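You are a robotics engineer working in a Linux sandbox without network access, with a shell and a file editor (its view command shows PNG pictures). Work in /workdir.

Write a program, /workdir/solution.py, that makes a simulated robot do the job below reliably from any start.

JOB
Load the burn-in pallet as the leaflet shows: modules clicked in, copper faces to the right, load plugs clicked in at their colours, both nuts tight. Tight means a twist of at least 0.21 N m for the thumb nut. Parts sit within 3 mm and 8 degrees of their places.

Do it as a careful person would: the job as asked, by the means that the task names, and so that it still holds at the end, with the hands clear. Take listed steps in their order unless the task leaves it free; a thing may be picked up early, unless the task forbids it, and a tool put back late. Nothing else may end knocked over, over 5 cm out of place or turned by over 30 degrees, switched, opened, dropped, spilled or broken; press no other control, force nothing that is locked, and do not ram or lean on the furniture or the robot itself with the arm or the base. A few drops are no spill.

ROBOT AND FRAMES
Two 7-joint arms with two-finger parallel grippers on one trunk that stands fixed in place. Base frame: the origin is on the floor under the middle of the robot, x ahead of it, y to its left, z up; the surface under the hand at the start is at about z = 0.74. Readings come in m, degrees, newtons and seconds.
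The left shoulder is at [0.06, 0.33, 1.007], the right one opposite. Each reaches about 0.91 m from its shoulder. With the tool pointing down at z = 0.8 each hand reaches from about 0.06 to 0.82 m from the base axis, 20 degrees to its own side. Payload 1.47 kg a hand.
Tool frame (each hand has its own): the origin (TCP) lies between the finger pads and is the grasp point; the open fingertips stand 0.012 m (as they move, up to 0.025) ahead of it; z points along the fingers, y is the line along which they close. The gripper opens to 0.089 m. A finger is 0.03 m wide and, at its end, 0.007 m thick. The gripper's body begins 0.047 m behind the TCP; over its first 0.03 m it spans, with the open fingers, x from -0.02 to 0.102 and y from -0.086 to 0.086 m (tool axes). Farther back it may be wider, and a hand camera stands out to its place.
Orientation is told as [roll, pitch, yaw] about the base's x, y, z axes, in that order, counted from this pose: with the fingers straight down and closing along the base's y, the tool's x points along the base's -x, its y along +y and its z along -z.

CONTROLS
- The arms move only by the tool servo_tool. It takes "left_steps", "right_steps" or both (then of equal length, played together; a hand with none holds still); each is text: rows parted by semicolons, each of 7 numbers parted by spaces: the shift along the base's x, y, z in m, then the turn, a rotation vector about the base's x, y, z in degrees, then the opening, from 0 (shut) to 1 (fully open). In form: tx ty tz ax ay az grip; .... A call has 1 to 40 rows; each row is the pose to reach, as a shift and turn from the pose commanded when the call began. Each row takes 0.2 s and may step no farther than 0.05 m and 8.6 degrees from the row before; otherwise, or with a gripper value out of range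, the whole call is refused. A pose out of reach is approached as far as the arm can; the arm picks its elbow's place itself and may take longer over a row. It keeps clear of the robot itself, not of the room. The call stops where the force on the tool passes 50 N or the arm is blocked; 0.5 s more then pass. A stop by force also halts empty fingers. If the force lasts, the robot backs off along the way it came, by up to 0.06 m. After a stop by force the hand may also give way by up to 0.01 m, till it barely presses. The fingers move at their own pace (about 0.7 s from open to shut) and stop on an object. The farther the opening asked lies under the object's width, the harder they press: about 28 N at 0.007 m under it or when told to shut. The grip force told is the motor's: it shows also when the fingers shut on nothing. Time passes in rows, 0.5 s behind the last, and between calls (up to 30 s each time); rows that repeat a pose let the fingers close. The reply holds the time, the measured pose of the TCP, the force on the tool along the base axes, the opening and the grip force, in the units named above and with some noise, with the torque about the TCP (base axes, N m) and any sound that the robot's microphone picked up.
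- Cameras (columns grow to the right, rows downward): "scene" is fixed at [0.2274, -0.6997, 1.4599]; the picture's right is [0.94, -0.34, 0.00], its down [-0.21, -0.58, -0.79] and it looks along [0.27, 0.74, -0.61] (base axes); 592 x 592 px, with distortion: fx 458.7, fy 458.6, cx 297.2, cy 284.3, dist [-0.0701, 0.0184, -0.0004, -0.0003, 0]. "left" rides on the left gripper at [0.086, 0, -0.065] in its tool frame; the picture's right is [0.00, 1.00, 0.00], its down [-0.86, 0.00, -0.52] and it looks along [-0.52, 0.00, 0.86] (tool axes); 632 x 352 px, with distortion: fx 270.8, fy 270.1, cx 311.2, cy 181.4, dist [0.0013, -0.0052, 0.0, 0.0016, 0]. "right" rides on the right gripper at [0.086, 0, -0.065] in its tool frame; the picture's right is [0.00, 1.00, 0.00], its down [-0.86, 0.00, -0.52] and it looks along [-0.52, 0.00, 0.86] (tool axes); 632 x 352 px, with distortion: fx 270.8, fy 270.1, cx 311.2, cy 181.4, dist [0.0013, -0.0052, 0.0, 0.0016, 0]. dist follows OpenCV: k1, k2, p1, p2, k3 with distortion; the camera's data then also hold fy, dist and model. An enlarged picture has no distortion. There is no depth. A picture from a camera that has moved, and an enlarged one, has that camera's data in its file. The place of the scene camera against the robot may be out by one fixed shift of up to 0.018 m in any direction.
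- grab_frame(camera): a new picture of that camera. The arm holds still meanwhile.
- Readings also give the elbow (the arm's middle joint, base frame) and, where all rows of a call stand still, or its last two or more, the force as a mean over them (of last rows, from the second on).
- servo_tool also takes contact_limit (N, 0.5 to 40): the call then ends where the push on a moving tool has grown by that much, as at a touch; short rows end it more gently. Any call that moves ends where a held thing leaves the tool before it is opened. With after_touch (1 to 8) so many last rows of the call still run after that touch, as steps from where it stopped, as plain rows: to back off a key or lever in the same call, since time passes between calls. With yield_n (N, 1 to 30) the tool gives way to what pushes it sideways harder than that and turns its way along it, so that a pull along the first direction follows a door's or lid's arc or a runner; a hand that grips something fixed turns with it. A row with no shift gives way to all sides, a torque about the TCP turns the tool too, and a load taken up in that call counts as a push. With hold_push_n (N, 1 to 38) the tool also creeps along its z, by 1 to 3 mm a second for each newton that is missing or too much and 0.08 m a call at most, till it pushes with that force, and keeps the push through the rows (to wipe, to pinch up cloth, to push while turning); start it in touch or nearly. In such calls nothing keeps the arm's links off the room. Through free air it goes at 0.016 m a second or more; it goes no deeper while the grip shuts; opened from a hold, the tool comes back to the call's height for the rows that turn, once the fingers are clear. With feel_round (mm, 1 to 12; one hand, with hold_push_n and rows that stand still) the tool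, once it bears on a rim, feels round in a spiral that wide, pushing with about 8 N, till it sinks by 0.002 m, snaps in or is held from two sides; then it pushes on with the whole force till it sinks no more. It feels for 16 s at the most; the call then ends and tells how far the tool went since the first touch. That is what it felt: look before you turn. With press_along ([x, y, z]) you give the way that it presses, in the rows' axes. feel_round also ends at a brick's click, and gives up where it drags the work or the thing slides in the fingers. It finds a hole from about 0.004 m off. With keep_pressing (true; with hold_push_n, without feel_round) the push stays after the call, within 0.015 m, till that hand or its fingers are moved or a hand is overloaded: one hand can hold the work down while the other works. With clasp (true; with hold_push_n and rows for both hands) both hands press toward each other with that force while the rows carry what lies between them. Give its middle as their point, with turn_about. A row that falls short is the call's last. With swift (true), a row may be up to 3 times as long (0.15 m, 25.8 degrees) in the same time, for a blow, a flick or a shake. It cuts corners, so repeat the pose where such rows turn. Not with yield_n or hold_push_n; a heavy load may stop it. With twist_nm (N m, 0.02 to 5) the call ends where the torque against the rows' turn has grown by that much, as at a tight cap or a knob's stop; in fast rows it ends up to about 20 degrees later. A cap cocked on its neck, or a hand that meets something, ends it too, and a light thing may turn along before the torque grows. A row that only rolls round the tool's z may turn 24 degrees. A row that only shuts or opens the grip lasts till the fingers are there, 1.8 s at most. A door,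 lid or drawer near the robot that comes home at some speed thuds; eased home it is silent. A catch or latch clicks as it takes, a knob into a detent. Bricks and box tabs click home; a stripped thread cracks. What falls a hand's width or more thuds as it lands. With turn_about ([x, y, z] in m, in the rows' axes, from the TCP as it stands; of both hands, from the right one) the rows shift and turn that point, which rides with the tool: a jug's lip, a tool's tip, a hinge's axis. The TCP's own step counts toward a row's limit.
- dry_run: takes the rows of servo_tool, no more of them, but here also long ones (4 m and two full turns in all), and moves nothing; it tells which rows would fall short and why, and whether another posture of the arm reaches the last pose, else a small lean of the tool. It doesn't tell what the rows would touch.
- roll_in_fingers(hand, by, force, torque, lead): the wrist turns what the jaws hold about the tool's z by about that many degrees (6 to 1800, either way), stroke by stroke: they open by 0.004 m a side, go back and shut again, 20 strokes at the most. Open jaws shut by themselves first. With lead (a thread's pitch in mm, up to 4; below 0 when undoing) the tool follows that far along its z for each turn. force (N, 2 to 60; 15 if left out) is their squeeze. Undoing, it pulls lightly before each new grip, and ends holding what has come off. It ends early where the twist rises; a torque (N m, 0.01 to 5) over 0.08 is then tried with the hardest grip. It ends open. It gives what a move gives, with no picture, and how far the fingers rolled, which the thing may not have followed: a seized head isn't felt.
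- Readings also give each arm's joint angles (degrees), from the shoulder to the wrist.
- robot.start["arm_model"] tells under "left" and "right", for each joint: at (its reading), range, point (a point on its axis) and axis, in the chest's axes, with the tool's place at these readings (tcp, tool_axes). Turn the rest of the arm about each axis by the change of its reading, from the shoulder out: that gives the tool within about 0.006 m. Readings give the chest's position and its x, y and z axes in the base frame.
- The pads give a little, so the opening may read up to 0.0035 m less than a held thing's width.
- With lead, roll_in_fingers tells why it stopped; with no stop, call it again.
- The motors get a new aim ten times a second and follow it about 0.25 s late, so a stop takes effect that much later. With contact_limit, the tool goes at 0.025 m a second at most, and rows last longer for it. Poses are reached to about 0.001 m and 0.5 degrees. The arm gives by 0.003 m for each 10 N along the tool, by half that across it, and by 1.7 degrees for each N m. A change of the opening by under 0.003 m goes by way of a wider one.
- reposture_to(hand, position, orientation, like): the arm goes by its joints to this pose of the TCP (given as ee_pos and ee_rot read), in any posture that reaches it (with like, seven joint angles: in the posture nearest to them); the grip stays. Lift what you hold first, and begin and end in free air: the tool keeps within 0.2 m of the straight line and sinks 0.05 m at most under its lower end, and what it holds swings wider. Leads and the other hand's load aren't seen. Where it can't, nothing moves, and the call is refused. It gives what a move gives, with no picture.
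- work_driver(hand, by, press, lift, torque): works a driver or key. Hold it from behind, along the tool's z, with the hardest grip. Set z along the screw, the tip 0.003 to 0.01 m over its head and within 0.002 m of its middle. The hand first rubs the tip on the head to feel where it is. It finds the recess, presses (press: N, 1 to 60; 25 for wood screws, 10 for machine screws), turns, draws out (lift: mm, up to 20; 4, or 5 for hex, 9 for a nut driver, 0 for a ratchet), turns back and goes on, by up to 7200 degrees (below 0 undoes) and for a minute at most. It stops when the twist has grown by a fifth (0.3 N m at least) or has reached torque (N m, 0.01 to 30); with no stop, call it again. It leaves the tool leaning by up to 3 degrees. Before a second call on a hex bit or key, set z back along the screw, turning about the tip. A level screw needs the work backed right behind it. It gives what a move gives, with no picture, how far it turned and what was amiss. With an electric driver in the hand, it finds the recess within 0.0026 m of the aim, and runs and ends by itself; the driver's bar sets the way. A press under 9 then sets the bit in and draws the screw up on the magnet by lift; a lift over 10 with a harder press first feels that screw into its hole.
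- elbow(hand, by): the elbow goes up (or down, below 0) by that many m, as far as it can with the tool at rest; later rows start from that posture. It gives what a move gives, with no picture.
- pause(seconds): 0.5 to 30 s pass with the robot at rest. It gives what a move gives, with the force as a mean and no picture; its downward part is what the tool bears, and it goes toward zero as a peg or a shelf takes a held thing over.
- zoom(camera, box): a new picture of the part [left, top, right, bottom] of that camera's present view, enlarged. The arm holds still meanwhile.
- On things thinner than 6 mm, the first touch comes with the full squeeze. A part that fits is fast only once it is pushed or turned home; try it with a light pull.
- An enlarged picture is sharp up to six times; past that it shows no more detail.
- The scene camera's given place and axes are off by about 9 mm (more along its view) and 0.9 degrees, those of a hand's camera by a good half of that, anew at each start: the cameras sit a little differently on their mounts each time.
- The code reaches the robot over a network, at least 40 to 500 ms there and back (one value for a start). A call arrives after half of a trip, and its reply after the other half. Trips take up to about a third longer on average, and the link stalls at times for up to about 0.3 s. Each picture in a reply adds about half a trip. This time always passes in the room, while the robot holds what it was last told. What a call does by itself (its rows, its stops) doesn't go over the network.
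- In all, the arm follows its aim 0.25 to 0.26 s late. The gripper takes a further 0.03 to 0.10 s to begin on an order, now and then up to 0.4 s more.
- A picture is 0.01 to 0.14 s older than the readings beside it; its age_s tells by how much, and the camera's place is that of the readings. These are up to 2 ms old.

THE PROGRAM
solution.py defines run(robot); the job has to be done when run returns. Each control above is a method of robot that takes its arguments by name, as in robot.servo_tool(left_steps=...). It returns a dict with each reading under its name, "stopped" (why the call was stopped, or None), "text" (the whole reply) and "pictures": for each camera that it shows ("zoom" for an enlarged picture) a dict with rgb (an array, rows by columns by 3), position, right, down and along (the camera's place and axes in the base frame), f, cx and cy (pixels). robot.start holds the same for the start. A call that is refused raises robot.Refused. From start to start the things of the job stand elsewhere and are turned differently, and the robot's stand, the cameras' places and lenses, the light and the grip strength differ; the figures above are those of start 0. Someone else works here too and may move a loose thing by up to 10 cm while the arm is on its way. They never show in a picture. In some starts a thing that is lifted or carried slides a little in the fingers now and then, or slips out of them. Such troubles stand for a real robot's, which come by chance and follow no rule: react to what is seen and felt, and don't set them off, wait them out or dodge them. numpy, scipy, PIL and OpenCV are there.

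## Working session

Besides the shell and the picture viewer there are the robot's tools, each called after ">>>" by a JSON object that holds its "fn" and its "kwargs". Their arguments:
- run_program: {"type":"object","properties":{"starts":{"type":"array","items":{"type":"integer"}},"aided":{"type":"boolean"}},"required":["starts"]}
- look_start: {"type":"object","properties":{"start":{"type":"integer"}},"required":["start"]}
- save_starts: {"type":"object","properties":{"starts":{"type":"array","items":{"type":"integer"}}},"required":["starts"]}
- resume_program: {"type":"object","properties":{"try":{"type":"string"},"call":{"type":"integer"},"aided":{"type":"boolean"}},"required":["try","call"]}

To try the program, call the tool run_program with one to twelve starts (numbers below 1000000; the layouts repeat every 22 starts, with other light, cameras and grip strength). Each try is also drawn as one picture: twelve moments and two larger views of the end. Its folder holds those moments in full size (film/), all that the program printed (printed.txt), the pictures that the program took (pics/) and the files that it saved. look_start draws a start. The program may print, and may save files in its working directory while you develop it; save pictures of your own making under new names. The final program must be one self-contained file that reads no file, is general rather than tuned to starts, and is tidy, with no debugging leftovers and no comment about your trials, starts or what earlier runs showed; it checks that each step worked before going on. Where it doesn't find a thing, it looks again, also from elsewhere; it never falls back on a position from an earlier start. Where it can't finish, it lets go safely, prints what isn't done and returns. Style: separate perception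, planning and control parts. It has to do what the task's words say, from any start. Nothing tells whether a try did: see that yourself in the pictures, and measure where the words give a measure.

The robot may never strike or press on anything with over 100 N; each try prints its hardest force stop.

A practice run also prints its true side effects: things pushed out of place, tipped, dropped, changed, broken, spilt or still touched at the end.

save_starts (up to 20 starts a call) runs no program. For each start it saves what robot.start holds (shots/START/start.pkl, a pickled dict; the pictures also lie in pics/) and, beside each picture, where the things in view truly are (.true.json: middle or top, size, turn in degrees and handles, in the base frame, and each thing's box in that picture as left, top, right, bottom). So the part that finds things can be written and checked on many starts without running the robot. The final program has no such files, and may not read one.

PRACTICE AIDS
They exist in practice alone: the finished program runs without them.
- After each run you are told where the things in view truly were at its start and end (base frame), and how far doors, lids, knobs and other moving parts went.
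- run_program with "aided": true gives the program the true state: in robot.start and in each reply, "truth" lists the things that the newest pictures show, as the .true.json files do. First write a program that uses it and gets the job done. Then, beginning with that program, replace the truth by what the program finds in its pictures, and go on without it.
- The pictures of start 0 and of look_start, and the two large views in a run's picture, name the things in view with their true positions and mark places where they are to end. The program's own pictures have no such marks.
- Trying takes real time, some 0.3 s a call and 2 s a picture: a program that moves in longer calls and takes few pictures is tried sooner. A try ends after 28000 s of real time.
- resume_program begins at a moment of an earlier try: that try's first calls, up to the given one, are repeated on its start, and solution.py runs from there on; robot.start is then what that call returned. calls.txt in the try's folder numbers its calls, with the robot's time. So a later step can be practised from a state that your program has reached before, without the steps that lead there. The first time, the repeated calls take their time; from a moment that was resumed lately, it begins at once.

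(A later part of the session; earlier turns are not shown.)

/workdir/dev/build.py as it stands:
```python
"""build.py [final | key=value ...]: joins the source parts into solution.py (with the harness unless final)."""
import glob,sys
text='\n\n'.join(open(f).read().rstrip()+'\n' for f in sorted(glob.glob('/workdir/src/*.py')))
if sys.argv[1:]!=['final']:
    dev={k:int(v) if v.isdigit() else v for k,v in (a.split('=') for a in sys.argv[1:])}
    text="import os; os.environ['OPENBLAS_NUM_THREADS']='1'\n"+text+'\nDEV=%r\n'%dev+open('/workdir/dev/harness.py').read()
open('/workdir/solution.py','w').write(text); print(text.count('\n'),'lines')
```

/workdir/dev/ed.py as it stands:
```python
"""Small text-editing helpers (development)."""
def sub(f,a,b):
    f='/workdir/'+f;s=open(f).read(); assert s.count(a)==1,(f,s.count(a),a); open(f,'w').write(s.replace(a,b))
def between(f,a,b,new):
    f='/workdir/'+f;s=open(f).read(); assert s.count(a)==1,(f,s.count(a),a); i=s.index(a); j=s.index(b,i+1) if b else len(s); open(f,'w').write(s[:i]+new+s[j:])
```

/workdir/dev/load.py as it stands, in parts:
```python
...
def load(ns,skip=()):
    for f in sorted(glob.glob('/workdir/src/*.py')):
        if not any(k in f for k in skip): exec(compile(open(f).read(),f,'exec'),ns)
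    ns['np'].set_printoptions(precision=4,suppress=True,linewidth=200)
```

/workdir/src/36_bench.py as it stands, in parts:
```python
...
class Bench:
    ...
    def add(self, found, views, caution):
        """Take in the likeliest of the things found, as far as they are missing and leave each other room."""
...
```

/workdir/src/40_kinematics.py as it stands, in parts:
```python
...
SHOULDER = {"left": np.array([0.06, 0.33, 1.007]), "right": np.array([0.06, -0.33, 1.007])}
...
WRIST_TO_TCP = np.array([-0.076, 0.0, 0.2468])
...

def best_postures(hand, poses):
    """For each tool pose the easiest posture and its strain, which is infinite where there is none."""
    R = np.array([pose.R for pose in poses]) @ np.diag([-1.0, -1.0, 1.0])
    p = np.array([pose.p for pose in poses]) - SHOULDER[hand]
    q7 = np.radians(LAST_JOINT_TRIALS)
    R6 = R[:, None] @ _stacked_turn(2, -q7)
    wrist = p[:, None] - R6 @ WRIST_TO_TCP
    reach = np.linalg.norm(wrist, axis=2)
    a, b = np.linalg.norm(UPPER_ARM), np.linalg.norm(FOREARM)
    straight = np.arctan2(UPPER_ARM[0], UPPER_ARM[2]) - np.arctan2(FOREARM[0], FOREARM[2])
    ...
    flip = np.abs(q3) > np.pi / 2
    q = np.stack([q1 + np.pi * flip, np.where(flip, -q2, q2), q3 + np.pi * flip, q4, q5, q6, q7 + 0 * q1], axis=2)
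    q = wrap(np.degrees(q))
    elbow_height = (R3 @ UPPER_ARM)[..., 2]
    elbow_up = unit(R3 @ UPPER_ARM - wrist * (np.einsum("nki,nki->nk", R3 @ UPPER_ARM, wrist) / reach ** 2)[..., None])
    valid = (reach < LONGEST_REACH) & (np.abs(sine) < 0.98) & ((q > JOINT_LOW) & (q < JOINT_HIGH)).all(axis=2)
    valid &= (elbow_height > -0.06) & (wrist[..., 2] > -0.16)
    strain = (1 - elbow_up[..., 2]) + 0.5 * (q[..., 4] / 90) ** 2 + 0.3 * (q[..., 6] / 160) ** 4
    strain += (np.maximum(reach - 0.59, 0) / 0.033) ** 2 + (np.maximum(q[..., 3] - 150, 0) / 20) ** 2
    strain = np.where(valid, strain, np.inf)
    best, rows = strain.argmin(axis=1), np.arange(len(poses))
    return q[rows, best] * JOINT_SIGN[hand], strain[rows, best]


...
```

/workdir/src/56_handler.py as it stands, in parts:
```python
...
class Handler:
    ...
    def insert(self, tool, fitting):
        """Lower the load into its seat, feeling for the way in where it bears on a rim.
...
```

```bash
cd /workdir; cat > dev/v4.py <<'E'
import pickle,numpy as np
np.set_printoptions(precision=2,suppress=True,linewidth=200)
rows=pickle.load(open('/tmp/rows.pkl','rb'))
bad={(x['d'],x['n']+k) for x in rows if x['why'] for k in (0,1)}
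ok=[x for x in rows if (x['d'],x['n']) not in bad]
for name,key in (('back x',lambda x:x['back'][0]),('other',lambda x:np.hypot(x['back'][0]-.06,x['back'][1]-.33)),('q5',lambda x:-abs(x['q'][4]))):
    seen=set();print(name)
    for x in sorted(ok,key=key):
        k=(x['d'],tuple(np.round(x['tcp'][:2]/.04)))
        if k in seen: continue
        seen.add(k); print('  %.3f'%key(x),x['d'],x['n'],'tcp',x['tcp'],'back',x['back'],'e',x['e'],'t%.0f'%x['tilt'],np.int32(x['q']))
        if len(seen)>(9 if name!='q5' else 22): break
E
python3 dev/v4.py
```

```text
back x
  0.040 019_start15 268 tcp [ 0.16 -0.08  0.92] back [ 0.04 -0.04  1.13] e [-0.24 -0.33  0.99] t31 [ -8 -97 -67 152 -48  88 -52]
  0.117 019_start14 167 tcp [ 0.28 -0.16  0.91] back [ 0.12 -0.12  1.09] e [-0.01 -0.49  1.25] t44 [ 65 -45   0 172 -54  56 111]
  0.131 /018_start8 243 tcp [ 0.33 -0.08  0.89] back [ 0.13 -0.1   1.03] e [-0.02 -0.35  1.29] t55 [ 31 -24  26 164 -89  31 132]
  0.131 /017_start5 382 tcp [ 0.33 -0.09  0.89] back [ 0.13 -0.03  1.02] e [ 0.08 -0.35  1.3 ] t57 [  84   12 -154  155   76   65 -140]
  0.132 /018_start6 431 tcp [ 0.33 -0.05  0.89] back [ 0.13 -0.08  1.03] e [ 0.02 -0.35  1.3 ] t55 [ -46  -18  -14  160   93   36 -133]
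  0.141 /017_start4 271 tcp [ 0.32 -0.18  0.89] back [ 0.14 -0.08  1.02] e [ 0.08 -0.4   1.3 ] t57 [-89  21 156 163 -69  74 142]
  0.150 019_start11 332 tcp [ 0.28 -0.16  0.92] back [ 0.15 -0.15  1.13] e [-0.2  -0.38  1.15] t31 [-18 -68 -45 173 -22  48 -42]
  0.160 /017_start5 138 tcp [ 0.35 -0.12  0.89] back [ 0.16 -0.05  1.02] e [-0.07 -0.14  1.19] t57 [-43 -46 110 133 154 -34 -63]
  0.167 /017_start4 143 tcp [ 0.34 -0.21  0.89] back [ 0.17 -0.09  1.02] e [ 0.01 -0.36  1.3 ] t57 [ -43  -21  -16  164   60   62 -138]
  0.173 019_start15 379 tcp [ 0.39 -0.03  0.84] back [ 0.17 -0.01  0.96] e [ 0.11 -0.26  1.29] t60 [ 38   7  23 146 -97  55 148]
other
  0.203 019_start15 535 tcp [0.4  0.18 0.8 ] back [0.21 0.19 0.96] e [ 0.24 -0.17  1.18] t52 [ 32  47  46 104 -97  75 -48]
  0.205 019_start15 530 tcp [0.4  0.18 0.91] back [0.21 0.19 1.07] e [ 0.22 -0.2   1.22] t50 [ 26  37  55 103 -86  77 -59]
  0.210 019_start14 173 tcp [0.34 0.06 0.91] back [0.18 0.15 1.07] e [-0.06 -0.16  1.22] t51 [  40  -40 -104  120   13   54   45]
  0.232 019_start11 345 tcp [0.32 0.07 0.9 ] back [0.2  0.14 1.1 ] e [-0.01 -0.19  1.26] t35 [-45 -26 111 120 -11  54 -49]
  0.237 019_start15 480 tcp [0.4  0.13 0.84] back [0.2  0.14 1.  ] e [ 0.11 -0.17  1.25] t52 [ 74  24  -7 116 -73  47 -51]
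  0.251 019_start14 230 tcp [0.36 0.18 0.88] back [0.28 0.22 1.11] e [ 0.23 -0.19  1.21] t20 [-28  40 -50  91  51  75  56]
  0.254 019_start15 529 tcp [0.42 0.13 0.91] back [0.24 0.15 1.08] e [ 0.21 -0.24  1.25] t49 [ 16  29  56 112 -83  69 -38]
  0.255 019_start11 375 tcp [0.31 0.05 0.89] back [0.2  0.11 1.1 ] e [-0.01 -0.21  1.27] t33 [-37 -23 103 126 -13  52 -43]
  0.256 /018_start9 109 tcp [0.39 0.18 0.89] back [0.27 0.18 1.1 ] e [-0.03 -0.1   1.18] t30 [-57 -52 108 105  33  41  42]
  0.257 019_start12 53 tcp [0.43 0.25 0.78] back [0.3  0.25 1.  ] e [ 0.04 -0.05  1.09] t30 [-76 -68 122  82  35  41  50]
q5
  -176.500 /018_start4 459 tcp [ 0.6  -0.2   0.89] back [ 0.46 -0.36  1.03] e [ 0.22 -0.51  1.18] t55 [  60   50  -69  109  176  -14 -113]
  -176.500 /018_start6 234 tcp [ 0.38 -0.09  0.89] back [ 0.18 -0.09  1.03] e [-0.1  -0.16  1.19] t55 [  33  -50  -92  140 -176  -12  105]
  -176.500 /018_start6 255 tcp [ 0.43 -0.18  0.89] back [ 0.33 -0.36  1.03] e [ 0.13 -0.55  1.19] t55 [ -92  -50   92  140  176  -13 -105]
  -176.500 /018_start7 163 tcp [ 0.42 -0.33  0.89] back [ 0.26 -0.45  1.03] e [ 0.   -0.56  1.19] t55 [  61  -51  -88  146 -176  -14  102]
  -176.500 /018_start8 245 tcp [ 0.39 -0.16  0.89] back [ 0.31 -0.34  1.03] e [ 0.12 -0.55  1.19] t55 [  92  -50  -89  144 -176  -13  103]
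  -176.500 019_start13 75 tcp [ 0.44 -0.34  0.89] back [ 0.27 -0.46  1.03] e [ 0.01 -0.56  1.19] t55 [ -65  -51   90  143  176  -13 -103]
  -176.500 019_start15 303 tcp [ 0.59 -0.44  0.89] back [ 0.46 -0.29  1.03] e [ 0.21 -0.14  1.18] t55 [  63   50  -70  111  176  -14 -113]
  -176.500 019_start15 333 tcp [ 0.47 -0.32  0.89] back [ 0.31 -0.44  1.03] e [ 0.05 -0.56  1.2 ] t55 [  74  -49  -93  138 -176  -12  106]
  -175.500 019_start14 140 tcp [0.37 0.15 0.79] back [ 0.25 -0.05  0.87] e [ 0.15 -0.17  1.24] t70 [ -63   27    6  134 -175   51  175]
  -175.500 019_start14 239 tcp [0.42 0.27 0.78] back [0.3  0.07 0.87] e [ 0.33 -0.32  0.89] t70 [  9 111 -80 104 175  40 -70]
  -175.500 019_start15 279 tcp [ 0.38 -0.14  0.89] back [ 0.18 -0.12  1.03] e [-0.1  -0.16  1.2 ] t55 [  34  -50  -90  144 -175  -14  102]
  -175.400 019_start15 297 tcp [ 0.3  -0.55  1.06] back [ 0.3  -0.55  1.31] e [ 0.11 -0.35  1.3 ] t0 [ 131   -4  -84  102  175  -78 -167]
  -175.200 /018_start6 238 tcp [ 0.5  -0.1   0.92] back [ 0.46 -0.09  1.17] e [ 0.22 -0.22  1.23] t10 [ 144  -30 -175   81 -175  -60  136]
  -174.900 019_start15 266 tcp [ 0.3  -0.55  1.06] back [ 0.3  -0.55  1.31] e [ 0.11 -0.35  1.3 ] t0 [-130   -4   82  102 -174  -78  166]
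  -173.200 019_start15 295 tcp [ 0.41 -0.05  0.89] back [ 0.25 -0.18  1.03] e [ 0.08 -0.35  1.3 ] t55 [ -68  -10   30  148  173   15 -168]
  -170.200 /017_start4 229 tcp [ 0.58 -0.44  0.89] back [ 0.38 -0.4   1.02] e [ 0.13 -0.39  1.29] t57 [ -64   10   51  132 -170   16  162]
  -169.300 /017_start4 536 tcp [ 0.3  -0.55  1.06] back [ 0.3  -0.55  1.31] e [ 0.07 -0.4   1.3 ] t0 [  50  -10  -82  101  169  -79 -175]
  -168.700 019_start14 377 tcp [0.37 0.09 0.79] back [ 0.26 -0.11  0.87] e [ 0.16 -0.2   1.26] t70 [  53   22   -3  142  168   55 -175]
  -164.300 019_start11 278 tcp [0.31 0.18 0.79] back [ 0.21 -0.    0.91] e [ 0.27 -0.25  1.21] t60 [  -9   40  -51  130  164   40 -137]
  -163.200 /018_start6 236 tcp [ 0.41 -0.08  0.91] back [ 0.24 -0.05  1.08] e [ 0.   -0.16  1.25] t44 [  54  -33 -104  124 -163  -29   97]
  -160.800 019_start11 276 tcp [0.31 0.18 0.82] back [ 0.2  -0.    0.94] e [ 0.24 -0.26  1.23] t60 [  -7   34  -54  131  160   36 -138]
  -158.100 019_start14 267 tcp [ 0.5  -0.28  0.89] back [ 0.3  -0.3   1.03] e [ 0.04 -0.23  1.29] t55 [ -50  -21   64  151  158   18 -139]
  -157.800 /017_start0 367 tcp [ 0.6  -0.53  0.89] back [ 0.4  -0.46  1.02] e [ 0.13 -0.45  1.27] t57 [ 103  -21 -126  125 -157   16  142]
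```

```bash
cd /workdir; python3 - <<'E'
import sys; sys.path.insert(0,'dev')
from ed import *
sub('src/40_kinematics.py','''    strain += (np.maximum(reach - 0.59, 0) / 0.033) ** 2 + (np.maximum(q[..., 3] - 150, 0) / 20) ** 2
''','''    strain += excess(reach - 0.59, 0.033) + excess(q[..., 3] - 150, 20) + excess(-25 - q[..., 5], 25)
    heel = p + SHOULDER[hand] - WRIST_TO_TCP[2] * R[..., 2]
    from_other_arm = np.linalg.norm(heel[:, :2] - SHOULDER[hand][:2] * (1, -1), axis=1)
    strain += (excess(0.2 - heel[:, 0], 0.04) + excess(0.27 - from_other_arm, 0.05))[:, None]
''')
sub('src/40_kinematics.py','''def best_postures(hand, poses):
''','''def excess(amount, scale):
    """The cost of going beyond a bound by an amount."""
    return (np.maximum(amount, 0) / scale) ** 2


def best_postures(hand, poses):
''')
E
sed -n '222,300p' runs/019_start11/log.txt | cut -c1-200
```

```text
> run heat sink@P(490.9 -221.7 739.5 y130.3 t0.0) Carry(fit left w41 c0.8 Stop(P(489.8 -220.4 804.9 y130.3 t10.0) o57) Stop(P(532.8 191.5 830.9 y114.3 t10.0) o57)) -52
  #144 381s servo l n13  [ 488.3 -223.1  881.9] [0.1, 10.0, 130.2] F [-0.1 -0.5 -0.3] w57.4 q [ 21  56  54  69 -48  66  24] 
  #145 384s servo l n11 contact=3.0 [ 489.7 -220.7  836.7] [0.1, 10.1, 130.2] F [-0.9  0.3 -0.6] w57.4 q  
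  #146 zoom l 
  = confirm heat sink True views 1 match 0.79 d[-0.6  0.3  0. ] r[0.  0.  0.2] truth-est [-0.4  0.4  0.5] yaw -50.0 tilt 0 cpu0.1
  #147 388s servo l n10 contact=3.0 [ 488.7 -220.6  803.6] [0.1, 10.1, 130.2] F [-0.2 -0.2  0. ] w57.4 q  
  #148 390s servo l n2  [ 488.8 -220.5  803.8] [0.1, 10.1, 130.6] F [-0.1 -0.   0.2] w40.7 q  
  #149 zoom l 
  = squared_by_pads actual d[-0.3 -0.3 -1. ] r[ 0.  -0.1  0.1] kept d[-0.3  0.  -1. ] r[ 0.  -0.1  0. ] cpu0.0
  #150 392s servo l n4  [ 489.5 -219.3  823.9] [0.1, 10.1, 130.6] F [ 0.   0.1 -1.1] w40.7 q  
> fit Stop(P(532.8 191.5 830.9 y114.3 t10.0) o57) -52
  #151 396s servo l n15  [535.  191.9 919.8] [0.0, 9.8, 114.5] F [-0.3  0.6 -1. ] w40.7 q [-65  39  89 120 -39  57 -23] 
  #152 398s servo l n6 contact=3.0 [532.2 191.7 901.1] [0.0, 9.8, 114.5] F [-0.2 -0.6 -0.8] w40.7 q  
  #153 zoom l 
  = pose_in_fingers n 349 same cpu0.0
  = look_at_load heat sink truth-est [-0.  -0.4  0.1] yaw -66.0 tilt 0 cpu0.0
  = follow_pallet True d[ 0.2 -0.1  0. ] r[0.  0.  0.1] sup 0.81 n 600
  #154 404s servo l n25 contact=3.0 [532.7 191.8 834.9] [-0.1, 10.2, 114.4] F [-0.2 -0.7  0.2] w40.7 q [-58  42  76 125 -47  46 -19] ["stopped in row 21 (left hand): the force on the tool changed by a
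  #155 421s servo l n3 hold_pu=8 feel_ro=4 [532.1 188.8 834.1] [-0.3, 10.2, 114.7] F [-0.6  0.9  7.2] w40.7 q  ['the left tool went since the first touch: [-0.0005, -0.0027, -0.0006]']
  #156 422s servo l n1  [531.3 190.3 836.2] [-0.4, 10.4, 114.7] F [ 2.7  0.4 -1.3] w40.7 q  
  #157 424s servo l n9 contact=3.0 [531.5 190.3 834.4] [-0.2, 10.4, 114.7] F [ 2.4 -1.4 -1.2] w40.7 q  ["stopped in row 5 (left hand): the force on the tool changed by as much as was asked; the comman
  = insert 0.006 off [ 0.3 -1.5  4.7] clicks 5 cpu0.1
  #158 426s servo l n2  [530.2 190.5 834.5] [0.0, 9.9, 114.7] F [ 0.4 -0.2 -0.1] w57.2 q  
  #159 428s servo l n6  [530.8 189.8 864.3] [-0.1, 9.9, 114.7] F [ 0.7  0.3 -0.5] w57.2 q  
!! MISHAP the heat sink is not in its seat [533.6 189.8 792.5]
> refresh [533.6 189.8 792.5] heat sink
> look_round [533.6 189.8 792.5]
  #160 431s servo l n13  [493.3 201.  918.6] [0.5, 31.0, 163.9] F [0.4 0.5 0. ] w0.2 q [-110   22  121  149  -54   18   40] 
  #161 zoom l 
  #162 434s servo l n7  [435.4 218.7 889.1] [0.0, 54.9, 163.5] F [-0.4  0.   0. ] w0.2 q  
  #163 zoom l 
  #164 440s servo l n20  [530.2 170.4 923.6] [-0.1, 10.2, 84.0] F [-0.1 -0.3  0.8] w0.2 q [-59  42  88 115 -37  63 -52] 
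  #165 zoom l 
  = follow_pallet True d[ 0.1 -0.   0. ] r[ 0.   0.  -0.1] sup 0.76 n 2410
  = add: lacking [('heat sink', 1)] 
  = add: lacking [('heat sink', 1)] plug:0.36 plug:0.35
  = hunt  heat sink at [533.6 189.8 792.5] reach 0.17 views 3 -> 0.92 heat sink@P(533.3 188.8 765.0 y-65.6 t1.1) truth-est [-0.9 -0.1  1.1] yaw -65.0 tilt 1 cpu10.6
> look_round [532.9 189.1 791.9]
  #166 462s servo l n25  [463.2 159.1 907.4] [0.3, 43.9, -156.3] F [ 0.1 -0.1 -0.5] w0.2 q [-101   13  137  146  -75   47  116] 
  #167 zoom l 
  #168 465s servo l n8  [549.7 196.8 923.7] [-0.2, 10.2, -156.3] F [-0.2  0.1  0.7] w0.2 q  
  #169 zoom l 
  #170 470s servo l n15  [542.9 172.6 924. ] [0.1, 10.3, 123.6] F [ 0.   1.3 -0.3] w0.2 q [-114   -7  128  120   17   48  -52] 
  #171 zoom l 
  = hunt  heat sink at [532.9 189.1 791.9] reach 0.04 views 5 -> 0.92 heat sink@P(532.7 188.8 765.4 y-65.5 t0.7) truth-est [-0.5 -0.1  0.6] yaw -65.0 tilt 1 cpu11.9
  = take_in heat sink@P(532.7 188.8 765.4 y-65.5 t0.7) seated True cpu0.9
== ADVANCE heat sink call 171 t 470 real 661 cpu 94
  = plan_next 0 cpu0.4
> run heat sink@P(421.1 -236.4 739.5 y105.4 t0.0) Carry(fit left w41 c0.6 Stop(P(421.1 -236.4 802.8 y105.4 t0.0) o57) Stop(P(555.2 142.4 828.8 y114.3 t0.0) o57)) 0
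  #172 488s servo l n13  [ 420.2 -235.5  886.2] [0.2, 0.0, 105.4] F [-0.4  0.9  0. ] w56.4 q [-105  -49  150   63   23   73  -27] 
  #173 491s servo l n11 contact=3.0 [ 420.1 -236.   836.3] [0.2, 0.0, 105.4] F [0.2 0.1 1.5] w56.4 q  
  #174 zoom l 
  = confirm heat sink True views 1 match 0.64 d[-0.5 -0.   0. ] r[ 0.   0.  -0.1] truth-est [-0.6  0.4  0.5] yaw -75.0 tilt 0 cpu0.3
  #175 494s servo l n10 contact=3.0 [ 419.8 -236.4  802.8] [0.3, 0.0, 105.4] F [-0.4 -0.2  1.1] w56.4 q  
  #176 496s servo l n2  [ 420.2 -236.1  803.3] [-0.1, -0.1, 105.5] F [0.1 0.1 0.1] w40.9 q  
  #177 zoom l 
  = squared_by_pads actual d[0.4 0.1 0.9] r[-0.1  0.1  0.1] kept d[0.4 0.  0.9] r[0.  0.1 0. ] cpu0.0
  #178 498s servo l n4  [ 419.3 -236.1  822.7] [-0.1, -0.1, 105.5] F [-0.7  0.9 -1.1] w40.9 q  
> fit Stop(P(555.2 142.4 828.8 y114.3 t0.0) o57) 0
  #179 503s servo l n14  [555.3 142.8 922.5] [-0.1, 0.1, 114.4] F [ 0.1 -0.4 -1.4] w40.9 q [-118  -18  134  107   15   60  -55] 
  #180 506s servo l n6 contact=3.0 [555.  141.8 902.2] [-0.1, 0.1, 114.4] F [ 0.5 -0.1 -0.8] w40.9 q  
  #181 zoom l 
  = pose_in_fingers n 365 same cpu0.3
  = look_at_load heat sink truth-est [-0.6  0.8 -4. ] yaw -66.0 tilt 0 cpu0.3
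  = follow_pallet True d[-0.  0.  0.] r[0. 0. 0.] sup 0.82 n 601
  #182 512s servo l n25 contact=3.0 [554.  142.1 834.4] [-0.1, 0.1, 114.4] F [ 0.8 -0.9  0.8] w40.9 q [-120  -26  138  112   23   49  -61] ["stopped in row 21 (left hand): the force on the tool change
  #183 529s servo l n3 hold_pu=8 feel_ro=4 [553.8 140.3 834.4] [-0.5, -0.7, 113.7] F [ 0.2 -0.3  7.3] w40.9 q  ['the left tool went since the first touch: [-0.0003, -0.002, 0.0002]']
  #184 530s servo l n1  [553.3 140.2 834.7] [-1.0, -0.7, 113.5] F [ 7.4  5.6 -4.6] w40.9 q  
  #185 532s servo l n8 contact=3.0 [553.3 140.5 834.6] [-1.0, -0.7, 113.5] F [-0.5 -0.5 -0.2] w40.9 q  ["stopped in row 4 (left hand): the force on the tool changed by as much as was asked; the comman
  = insert 0.005 off [ 1.5 -2.3  5.1] clicks 5 cpu0.1
  #186 533s servo l n2  [553.3 140.1 834.9] [-1.0, -0.7, 113.4] F [0.  0.3 0.2] w57.0 q  
  #187 536s servo l n6  [552.6 141.3 864.6] [-1.0, -0.7, 113.4] F [-0.7  0.3 -0.5] w57.0 q  
!! MISHAP the heat sink is not in its seat [555.2 142.4 792.5]
> refresh [555.2 142.4 792.5] heat sink
> look_round [555.2 142.4 792.5]
  #188 540s servo l n20  [564.9 158.5 924.7] [-0.3, 10.0, -120.8] F [0.5 0.9 0.4] w0.0 q [-93 -41 100 106  34  65  56] 
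  #189 zoom l 
  #190 547s servo l n24  [552.3 123.4 924.5] [0.7, 9.0, 85.8] F [0.  0.2 0. ] w0.0 q [-119  -18  134  107   25   60  -90] 
  #191 548s servo l n2  [551.4 122.4 924.3] [-0.3, 9.8, 79.2] F [-0.5  0.2  0.8] w0.0 q  
```

```bash
cd /workdir/dev; cat p2.py | head -50; cat r.py | head -60
```

```text
from d import *
def next_seats(B,kind,done):
    f=FITTINGS[kind];xs=[x for x in f.xs if x not in done]
    if kind is PLUG:
        c=[c for c in COLOURS if B.loose(PLUG,c)][0]
        return B.sockets[c],B.loose(PLUG,c)
    things=B.loose(kind);m=np.mean([t.middle for t in things],axis=0)
    return max(xs,key=lambda x:np.linalg.norm((B.pallet.pose*f.seat(x)).p-m)),things
tot=0
for n in eval(sys.argv[1]):
    B=bench_of(n);print('layout',n,B.pallet.pose.p,round(B.pallet.pose.yaw));T0=time.time()
    for kind in PARTS:
        done=[];o=[]
        for it in range(12):
            if len(B.seated(kind))==len(B.of_kind(kind)): break
            x,things=next_seats(B,kind,done);t0=time.time();r=plan_next(B,things,x)
            if not r: o.append('FAIL %s'%[t.middle.round(2) for t in things]);B.forget(things[0]);continue
            t,c=r;final=c.use=='fit'
            o.append('%s%s %.1f t%d/%d g%d/%d%s'%('' if final else c.use.upper()+' w%d '%round(c.width*1000),c.hand[0],c.cost,round(tilt_of(c.pick.tool.R))*np.sign(c.pick.tool.R[2,0]+1e-6),round(tilt_of(c.place.tool.R))*np.sign(c.place.tool.R[2,0]+1e-6),round((c.pick.opening-c.width)*500),round((c.place.opening-c.width)*500),' L' if abs(c.pick.tool.R[2,1])>.05 else '')+(' %.0fs'%(time.time()-t0) if time.time()-t0>2 else ''))
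            t.pose=c.place.part;t.holder=B.pallet if final else None
            if final: done.append(x)
            if final and kind is NUT: t.pose=t.pose.raised(-.0083)
        if FITTINGS[kind].locks:
            o.append('rev '+' '.join((lambda c:'%s%.1f/%.0f'%(c.hand[0],c.cost,1e3*(c.pick.tool.p[2]-t.pose.p[2])) if c else 'NONE')(Planner(B,t).revisit()) for t in B.seated(kind)))
        print('   ',kind.name.split()[-1],' | '.join(o))
    print('    time %.0f'%(time.time()-T0))
"""Offline access to a try's recorded calls (development)."""
from d import *
import glob,json,os
from PIL import Image
class Try:
    def __init__(s,name):
        s.dir=glob.glob('/workdir/runs/%s'%name)[0]; s.calls={}
        f=open(s.dir+'/replies.pkl','rb')
        try:
            while True: n,name,kw,r=pickle.load(f); s.calls[n]=(name,kw,r)
        except (EOFError,pickle.UnpicklingError): pass
        s.states=sorted(int(p.split('_')[-1][:-4]) for p in glob.glob(s.dir+'/state_*.pkl'))
    def state(s,n):
        k=max([k for k in s.states if k<=n] or s.states[:1]); return pickle.load(open(s.dir+'/state_%d.pkl'%k,'rb'))
    def bench(s,n):
        D=s.state(n);th=D['things'];B=Bench(Pose(*th[0][1:3]),D['sockets']);B.floor=D['floor']
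        B.surface=np.unpackbits(D['surface'])[:B.surface.size].reshape(B.surface.shape)>0
        B.leaflets,B.clutter=np.float32(D['leaflets'])/500,np.float32(D['clutter'])/500
        things=[Thing(KINDS[name],Pose(p,R),c) for name,p,R,c,h in th[1:]];B.things+=things
        for t,e in zip(things,th[1:]): t.holder=B.of_kind(KINDS[e[4]])[0] if e[4] else None
        return B
    def view(s,n):
        hand=s.calls[n][1]['camera'];d=s.state(n)['arms'][hand]
        files=sorted(glob.glob(s.dir+'/pics/*_zoom.json'),key=lambda p:int(os.path.basename(p).split('_')[0]));zs=[k for k in s.calls if s.calls[k][0]=='zoom']
        p=files[zs.index(n)+len(files)-len(zs) if zs[0]>10 else zs.index(n)];pic=json.load(open(p));pic['rgb']=np.array(Image.open(p[:-4]+'png').convert('RGB'))
        k=max(k for k in s.calls if k<n and s.calls[k][0]!='zoom')
        return View(pic,Camera(Pose(*d['mount']),d['shift'],d['gains']),s.calls[k][2][hand+'_gripper_width'])
    def truth(s,n): return s.calls[n][2].get('truth')
def save(ims,cols=2,name='/tmp/m.png'):
    h=max(i.shape[0] for i in ims);w=max(i.shape[1] for i in ims);rows=-(-len(ims)//cols)
    out=np.zeros((h*rows,w*cols,3),np.uint8)
    for k,i in enumerate(ims): out[k//cols*h:k//cols*h+i.shape[0],k%cols*w:k%cols*w+i.shape[1]]=i
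    Image.fromarray(out).save(name)
```

```bash
cd /workdir/dev; (OPENBLAS_NUM_THREADS=1 timeout 560 python3 p2.py "range(0,10)" > /tmp/p2a.txt 2>&1 &) ; OPENBLAS_NUM_THREADS=1 timeout 560 python3 p2.py "range(10,20)" > /tmp/p2b.txt 2>&1; sleep 20; cat /tmp/p2a.txt /tmp/p2b.txt | grep -v "sleeve\|nut" | grep "layout\|FAIL\|CARRY\|SLIDE\|NONE\|Error" | cut -c1-260; grep -c NONE /tmp/p2?.txt
```

```text
layout 0 [0.6039 0.122  0.7399] -91
    plug r 0.3 t0/0 g8/8 | CARRY w32 r 13.4 t10/10 g8/8 3s | l 6.1 t-40/50 g8/3 | r 8.3 t-30/60 g3/3 | r 6.3 t-40/50 g8/3 | rev r0.3/30 l0.3/30 l0.4/30 l0.3/30
    bar SLIDE w28 r 9.1 t20/20 g3/5 5s | l 1.2 t0/0 g8/8
layout 1 [ 0.4648 -0.0212  0.7398] 157
    plug r 0.3 t0/0 g8/8 | r 1.8 t0/0 g8/3 | CARRY w32 r 12.3 t10/10 g8/8 2s | l 6.4 t30/-60 g8/3 | r 0.3 t0/0 g8/8 | r 0.3 t0/0 g8/8 | rev l0.3/30 l0.3/30 l0.3/30 l0.3/30 l0.3/30
    bar SLIDE w28 l 7.1 t10/10 g8/8 | l 0.8 t0/0 g8/8
layout 2 [ 0.5881 -0.0238  0.7397] -89
    sink l 0.4 t0/0 g8/8 | r 0.5 t0/0 g8/8 | r 1.1 t-10/-10 g8/8 | r 1.6 t10/10 g5/8 | CARRY w38 r 9.1 t40/40 g8/8 | r 0.4 t0/0 g8/8
    plug l 4.7 t50/-40 g8/8 | r 0.3 t0/0 g8/8 | r 0.3 t0/0 g8/8 | CARRY w32 r 12.3 t10/10 g8/8 2s | r 6.2 t-40/50 g8/3 | CARRY w42 r 14.0 t-30/-30 g8/8 2s | l 6.1 t-40/50 g8/3 | rev r0.3/30 l0.3/30 l0.3/30 l0.3/30 r0.3/30
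    bar SLIDE w28 r 9.2 t10/10 g8/3 2s | l 2.4 t0/0 g8/8
layout 3 [0.5996 0.1249 0.7396] -93
layout 4 [0.585  0.1059 0.7396] -91
    plug CARRY w42 r 12.1 t20/20 g8/8 | l 4.8 t50/-40 g8/8 | r 9.0 t-30/60 g5/3 | r 5.1 t50/-40 g8/8 | r 0.9 t10/10 g8/8 | rev l0.3/30 r0.3/30 l0.3/30 l0.4/30
    bar SLIDE w28 l 7.8 t10/10 g5/8 | l 1.4 t0/0 g8/8
layout 5 [ 0.5958 -0.0146  0.7395] -91
    plug l 4.7 t50/-40 g8/8 | CARRY w32 r 12.3 t10/10 g8/8 2s | l 6.4 t40/-50 g8/3 | r 6.2 t40/-50 g8/3 | CARRY w42 r 12.3 t0/0 g8/8 3s | l 6.2 t-40/50 g8/3 | r 6.3 t-40/50 g8/3 | rev l0.3/30 l0.3/30 l0.3/30 r0.3/30 r0.3/30
    bar CARRY w28 l 11.1 t30/30 g5/8 3s | r 0.8 t0/0 g8/8
layout 6 [ 0.5828 -0.0197  0.7397] -90
    bar SLIDE w28 r 8.1 t10/10 g8/5 | l 2.4 t0/0 g8/8
layout 7 [0.515  0.0162 0.7396] 6
    sink r 0.4 t0/0 g8/8 | r 0.4 t0/0 g8/8 | r 0.4 t0/0 g8/8 | r 0.4 t0/0 g8/8 | CARRY w41 r 13.3 t50/50 g5/8 L 2s | l 0.4 t0/0 g8/8
    bar CARRY w28 r 10.2 t12/10 g10/8 L 3s | r 0.8 t0/0 g8/8
layout 8 [ 0.6008 -0.0302  0.7399] -92
    plug r 5.1 t-40/50 g8/5 | CARRY w32 r 11.7 t0/0 g8/8 2s | l 6.2 t-40/50 g8/3 | CARRY w32 r 12.0 t0/0 g8/8 2s | r 6.2 t-40/50 g8/3 | CARRY w32 r 13.7 t20/20 g8/8 | l 6.1 t-40/50 g8/3 | r 7.1 t40/-50 g8/3 | rev l0.3/30 r0.3/30 l0.3/30 r0.3/30 r0.3/30
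    bar SLIDE w28 l 9.7 t10/10 g5/8 3s | l 3.8 t10/10 g5/8
layout 9 [0.5771 0.0814 0.7395] -90
    plug r 5.5 t40/-50 g8/8 | r 1.9 t0/0 g8/3 | CARRY w42 r 13.0 t20/20 g8/8 | r 6.3 t-40/50 g8/3 | CARRY w32 r 11.7 t0/0 g8/8 | l 6.2 t-40/50 g8/3 | r 0.5 t10/10 g8/8 | rev r0.3/30 r0.3/30 r0.3/30 l0.3/30 l0.3/30
layout 10 [ 0.534  -0.0271  0.7394] -84
    plug r 0.3 t0/0 g8/8 | r 1.8 t0/0 g8/3 | CARRY w42 r 16.1 t40/40 g8/8 2s | r 6.4 t40/-50 g8/3 | CARRY w32 r 11.7 t0/0 g8/8 2s | l 6.3 t40/-50 g8/3 | r 0.3 t0/0 g8/8 | rev l0.3/30 l0.3/30 l0.3/30 r0.3/30 l0.3/30
    bar SLIDE w28 r 7.6 t10/10 g5/8 3s | l 2.1 t0/0 g8/8
layout 11 [0.5323 0.132  0.7394] -66
    plug CARRY w32 r 12.3 t0/0 g3/8 8s | r 5.0 t50/-40 g8/8 | CARRY w32 r 11.5 t0/0 g8/8 2s | r 6.0 t-40/50 g8/3 | r 6.3 t40/-50 g8/3 | CARRY w42 r 13.1 t10/10 g5/8 4s | r 6.3 t-40/50 g8/3 | CARRY w32 r 12.5 t10/10 g8/8 2s | r 6.2 t-40/50 g8/3 | rev l0.3/30 r0
layout 12 [0.5834 0.0808 0.7397] -90
    plug CARRY w42 r 11.5 t10/10 g8/8 | r 5.0 t50/-40 g8/8 | CARRY w32 r 13.3 t0/0 g3/8 6s | r 6.2 t-40/50 g8/3 | CARRY w32 r 11.6 t0/0 g8/8 3s | l 6.1 t-40/50 g8/3 | r 0.3 t0/0 g8/8 | r 0.5 t10/10 g8/8 | rev r0.3/30 r0.3/30 l0.3/30 r0.3/30 l0.3/30
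layout 13 [0.4885 0.0673 0.7393] -8
    plug r 0.3 t0/0 g8/8 | r 6.3 t50/-40 g8/3 | CARRY w42 r 12.2 t0/0 g8/8 3s | l 6.0 t40/-50 g8/3 | r 6.3 t40/-50 g8/3 | r 0.3 t0/0 g8/8 | rev l0.3/30 r0.3/30 l0.3/30 l0.3/30 r0.3/30
    bar CARRY w28 l 9.5 t7/0 g7/8 L | l 0.8 t0/0 g8/8
layout 14 [ 0.5424 -0.0379  0.7395] -91
    plug r 0.3 t0/0 g8/8 | r 1.8 t0/0 g8/3 | CARRY w32 r 12.9 t10/10 g8/8 | l 6.4 t40/-50 g8/3 | r 10.1 t-30/60 g5/3 | r 0.3 t0/0 g8/8 | rev r0.3/30 l0.3/30 l0.3/30 r0.3/30 l0.3/30
    bar SLIDE w28 r 8.1 t10/10 g8/5 | l 2.0 t0/0 g8/8
layout 15 [0.4774 0.0714 0.7397] -94
    sink l 0.4 t0/0 g8/8 | r 0.4 t0/0 g8/8 | l 0.4 t0/0 g8/8 | r 0.4 t0/0 g8/8 | CARRY w38 r 8.4 t30/30 g8/8 | l 0.4 t0/0 g8/8
    plug r 7.5 t-30/60 g5/8 | CARRY w32 r 11.9 t0/0 g8/8 2s | l 6.4 t40/-50 g8/3 | CARRY w32 r 11.9 t0/0 g8/8 2s | r 6.4 t40/-50 g8/3 | r 6.2 t50/-40 g8/3 | r 0.3 t0/0 g8/8 | rev r0.3/30 l0.3/30 r0.3/30 r0.3/30 r0.3/30
    bar SLIDE w28 l 6.1 t10/10 g8/8 | l 0.8 t0/0 g8/8
layout 16 [0.502  0.1009 0.7397] 148
    plug r 0.3 t0/0 g8/8 | r 0.4 t0/0 g8/8 | CARRY w32 r 13.9 t20/20 g8/8 2s | l 6.2 t40/-50 g8/3 | r 7.0 t60/-30 g8/3 | CARRY w32 r 11.9 t0/0 g8/8 2s | l 6.4 t-40/50 g8/3 | rev l0.3/30 l0.3/30 l0.3/30 l0.3/30 l0.3/30
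    bar SLIDE w28 l 6.7 t-10/-10 g8/8 | l 0.9 t0/0 g8/8
layout 17 [0.5906 0.1002 0.7393] -89
    plug r 5.5 t40/-50 g8/8 | CARRY w32 r 12.6 t10/10 g8/8 | l 6.2 t-40/50 g8/3 | CARRY w42 r 12.2 t0/0 g8/8 2s | l 6.1 t-40/50 g8/3 | r 6.2 t40/-50 g8/3 | CARRY w32 r 11.8 t0/0 g8/8 2s | r 6.4 t50/-40 g8/3 | rev l0.3/30 r0.3/30 l0.3/30 r0.3/30 l0.3/30
layout 18 [0.5656 0.1414 0.7395] -93
    plug CARRY w42 r 12.7 t30/30 g8/8 | l 4.9 t50/-40 g8/8 | r 9.2 t-40/50 g5/3 | r 8.3 t40/-50 g8/3 | r 0.5 t10/10 g8/8 | CARRY w32 r 12.1 t0/0 g8/8 | r 6.3 t-40/50 g8/3 | rev r0.3/30 r0.3/30 r0.3/30 l0.4/30 l0.4/30
layout 19 [ 0.5182 -0.0117  0.7397] -91
    plug r 5.2 t50/-40 g8/8 | r 6.4 t40/-50 g8/3 | r 8.0 t30/-60 g8/3 | r 0.5 t10/10 g8/8 | CARRY w32 r 11.9 t0/0 g8/8 | r 6.4 t-40/50 g8/3 | rev r0.3/30 l0.3/30 l0.3/30 r0.3/30 r0.3/30
    bar SLIDE w28 l 9.9 t20/20 g8/8 | l 1.1 t0/0 g8/8
/tmp/p2a.txt:0
/tmp/p2b.txt:0
```

```bash
cd /workdir; python3 dev/build.py cap=3200; cp -r src old/src_020
```

```text
3044 lines
```

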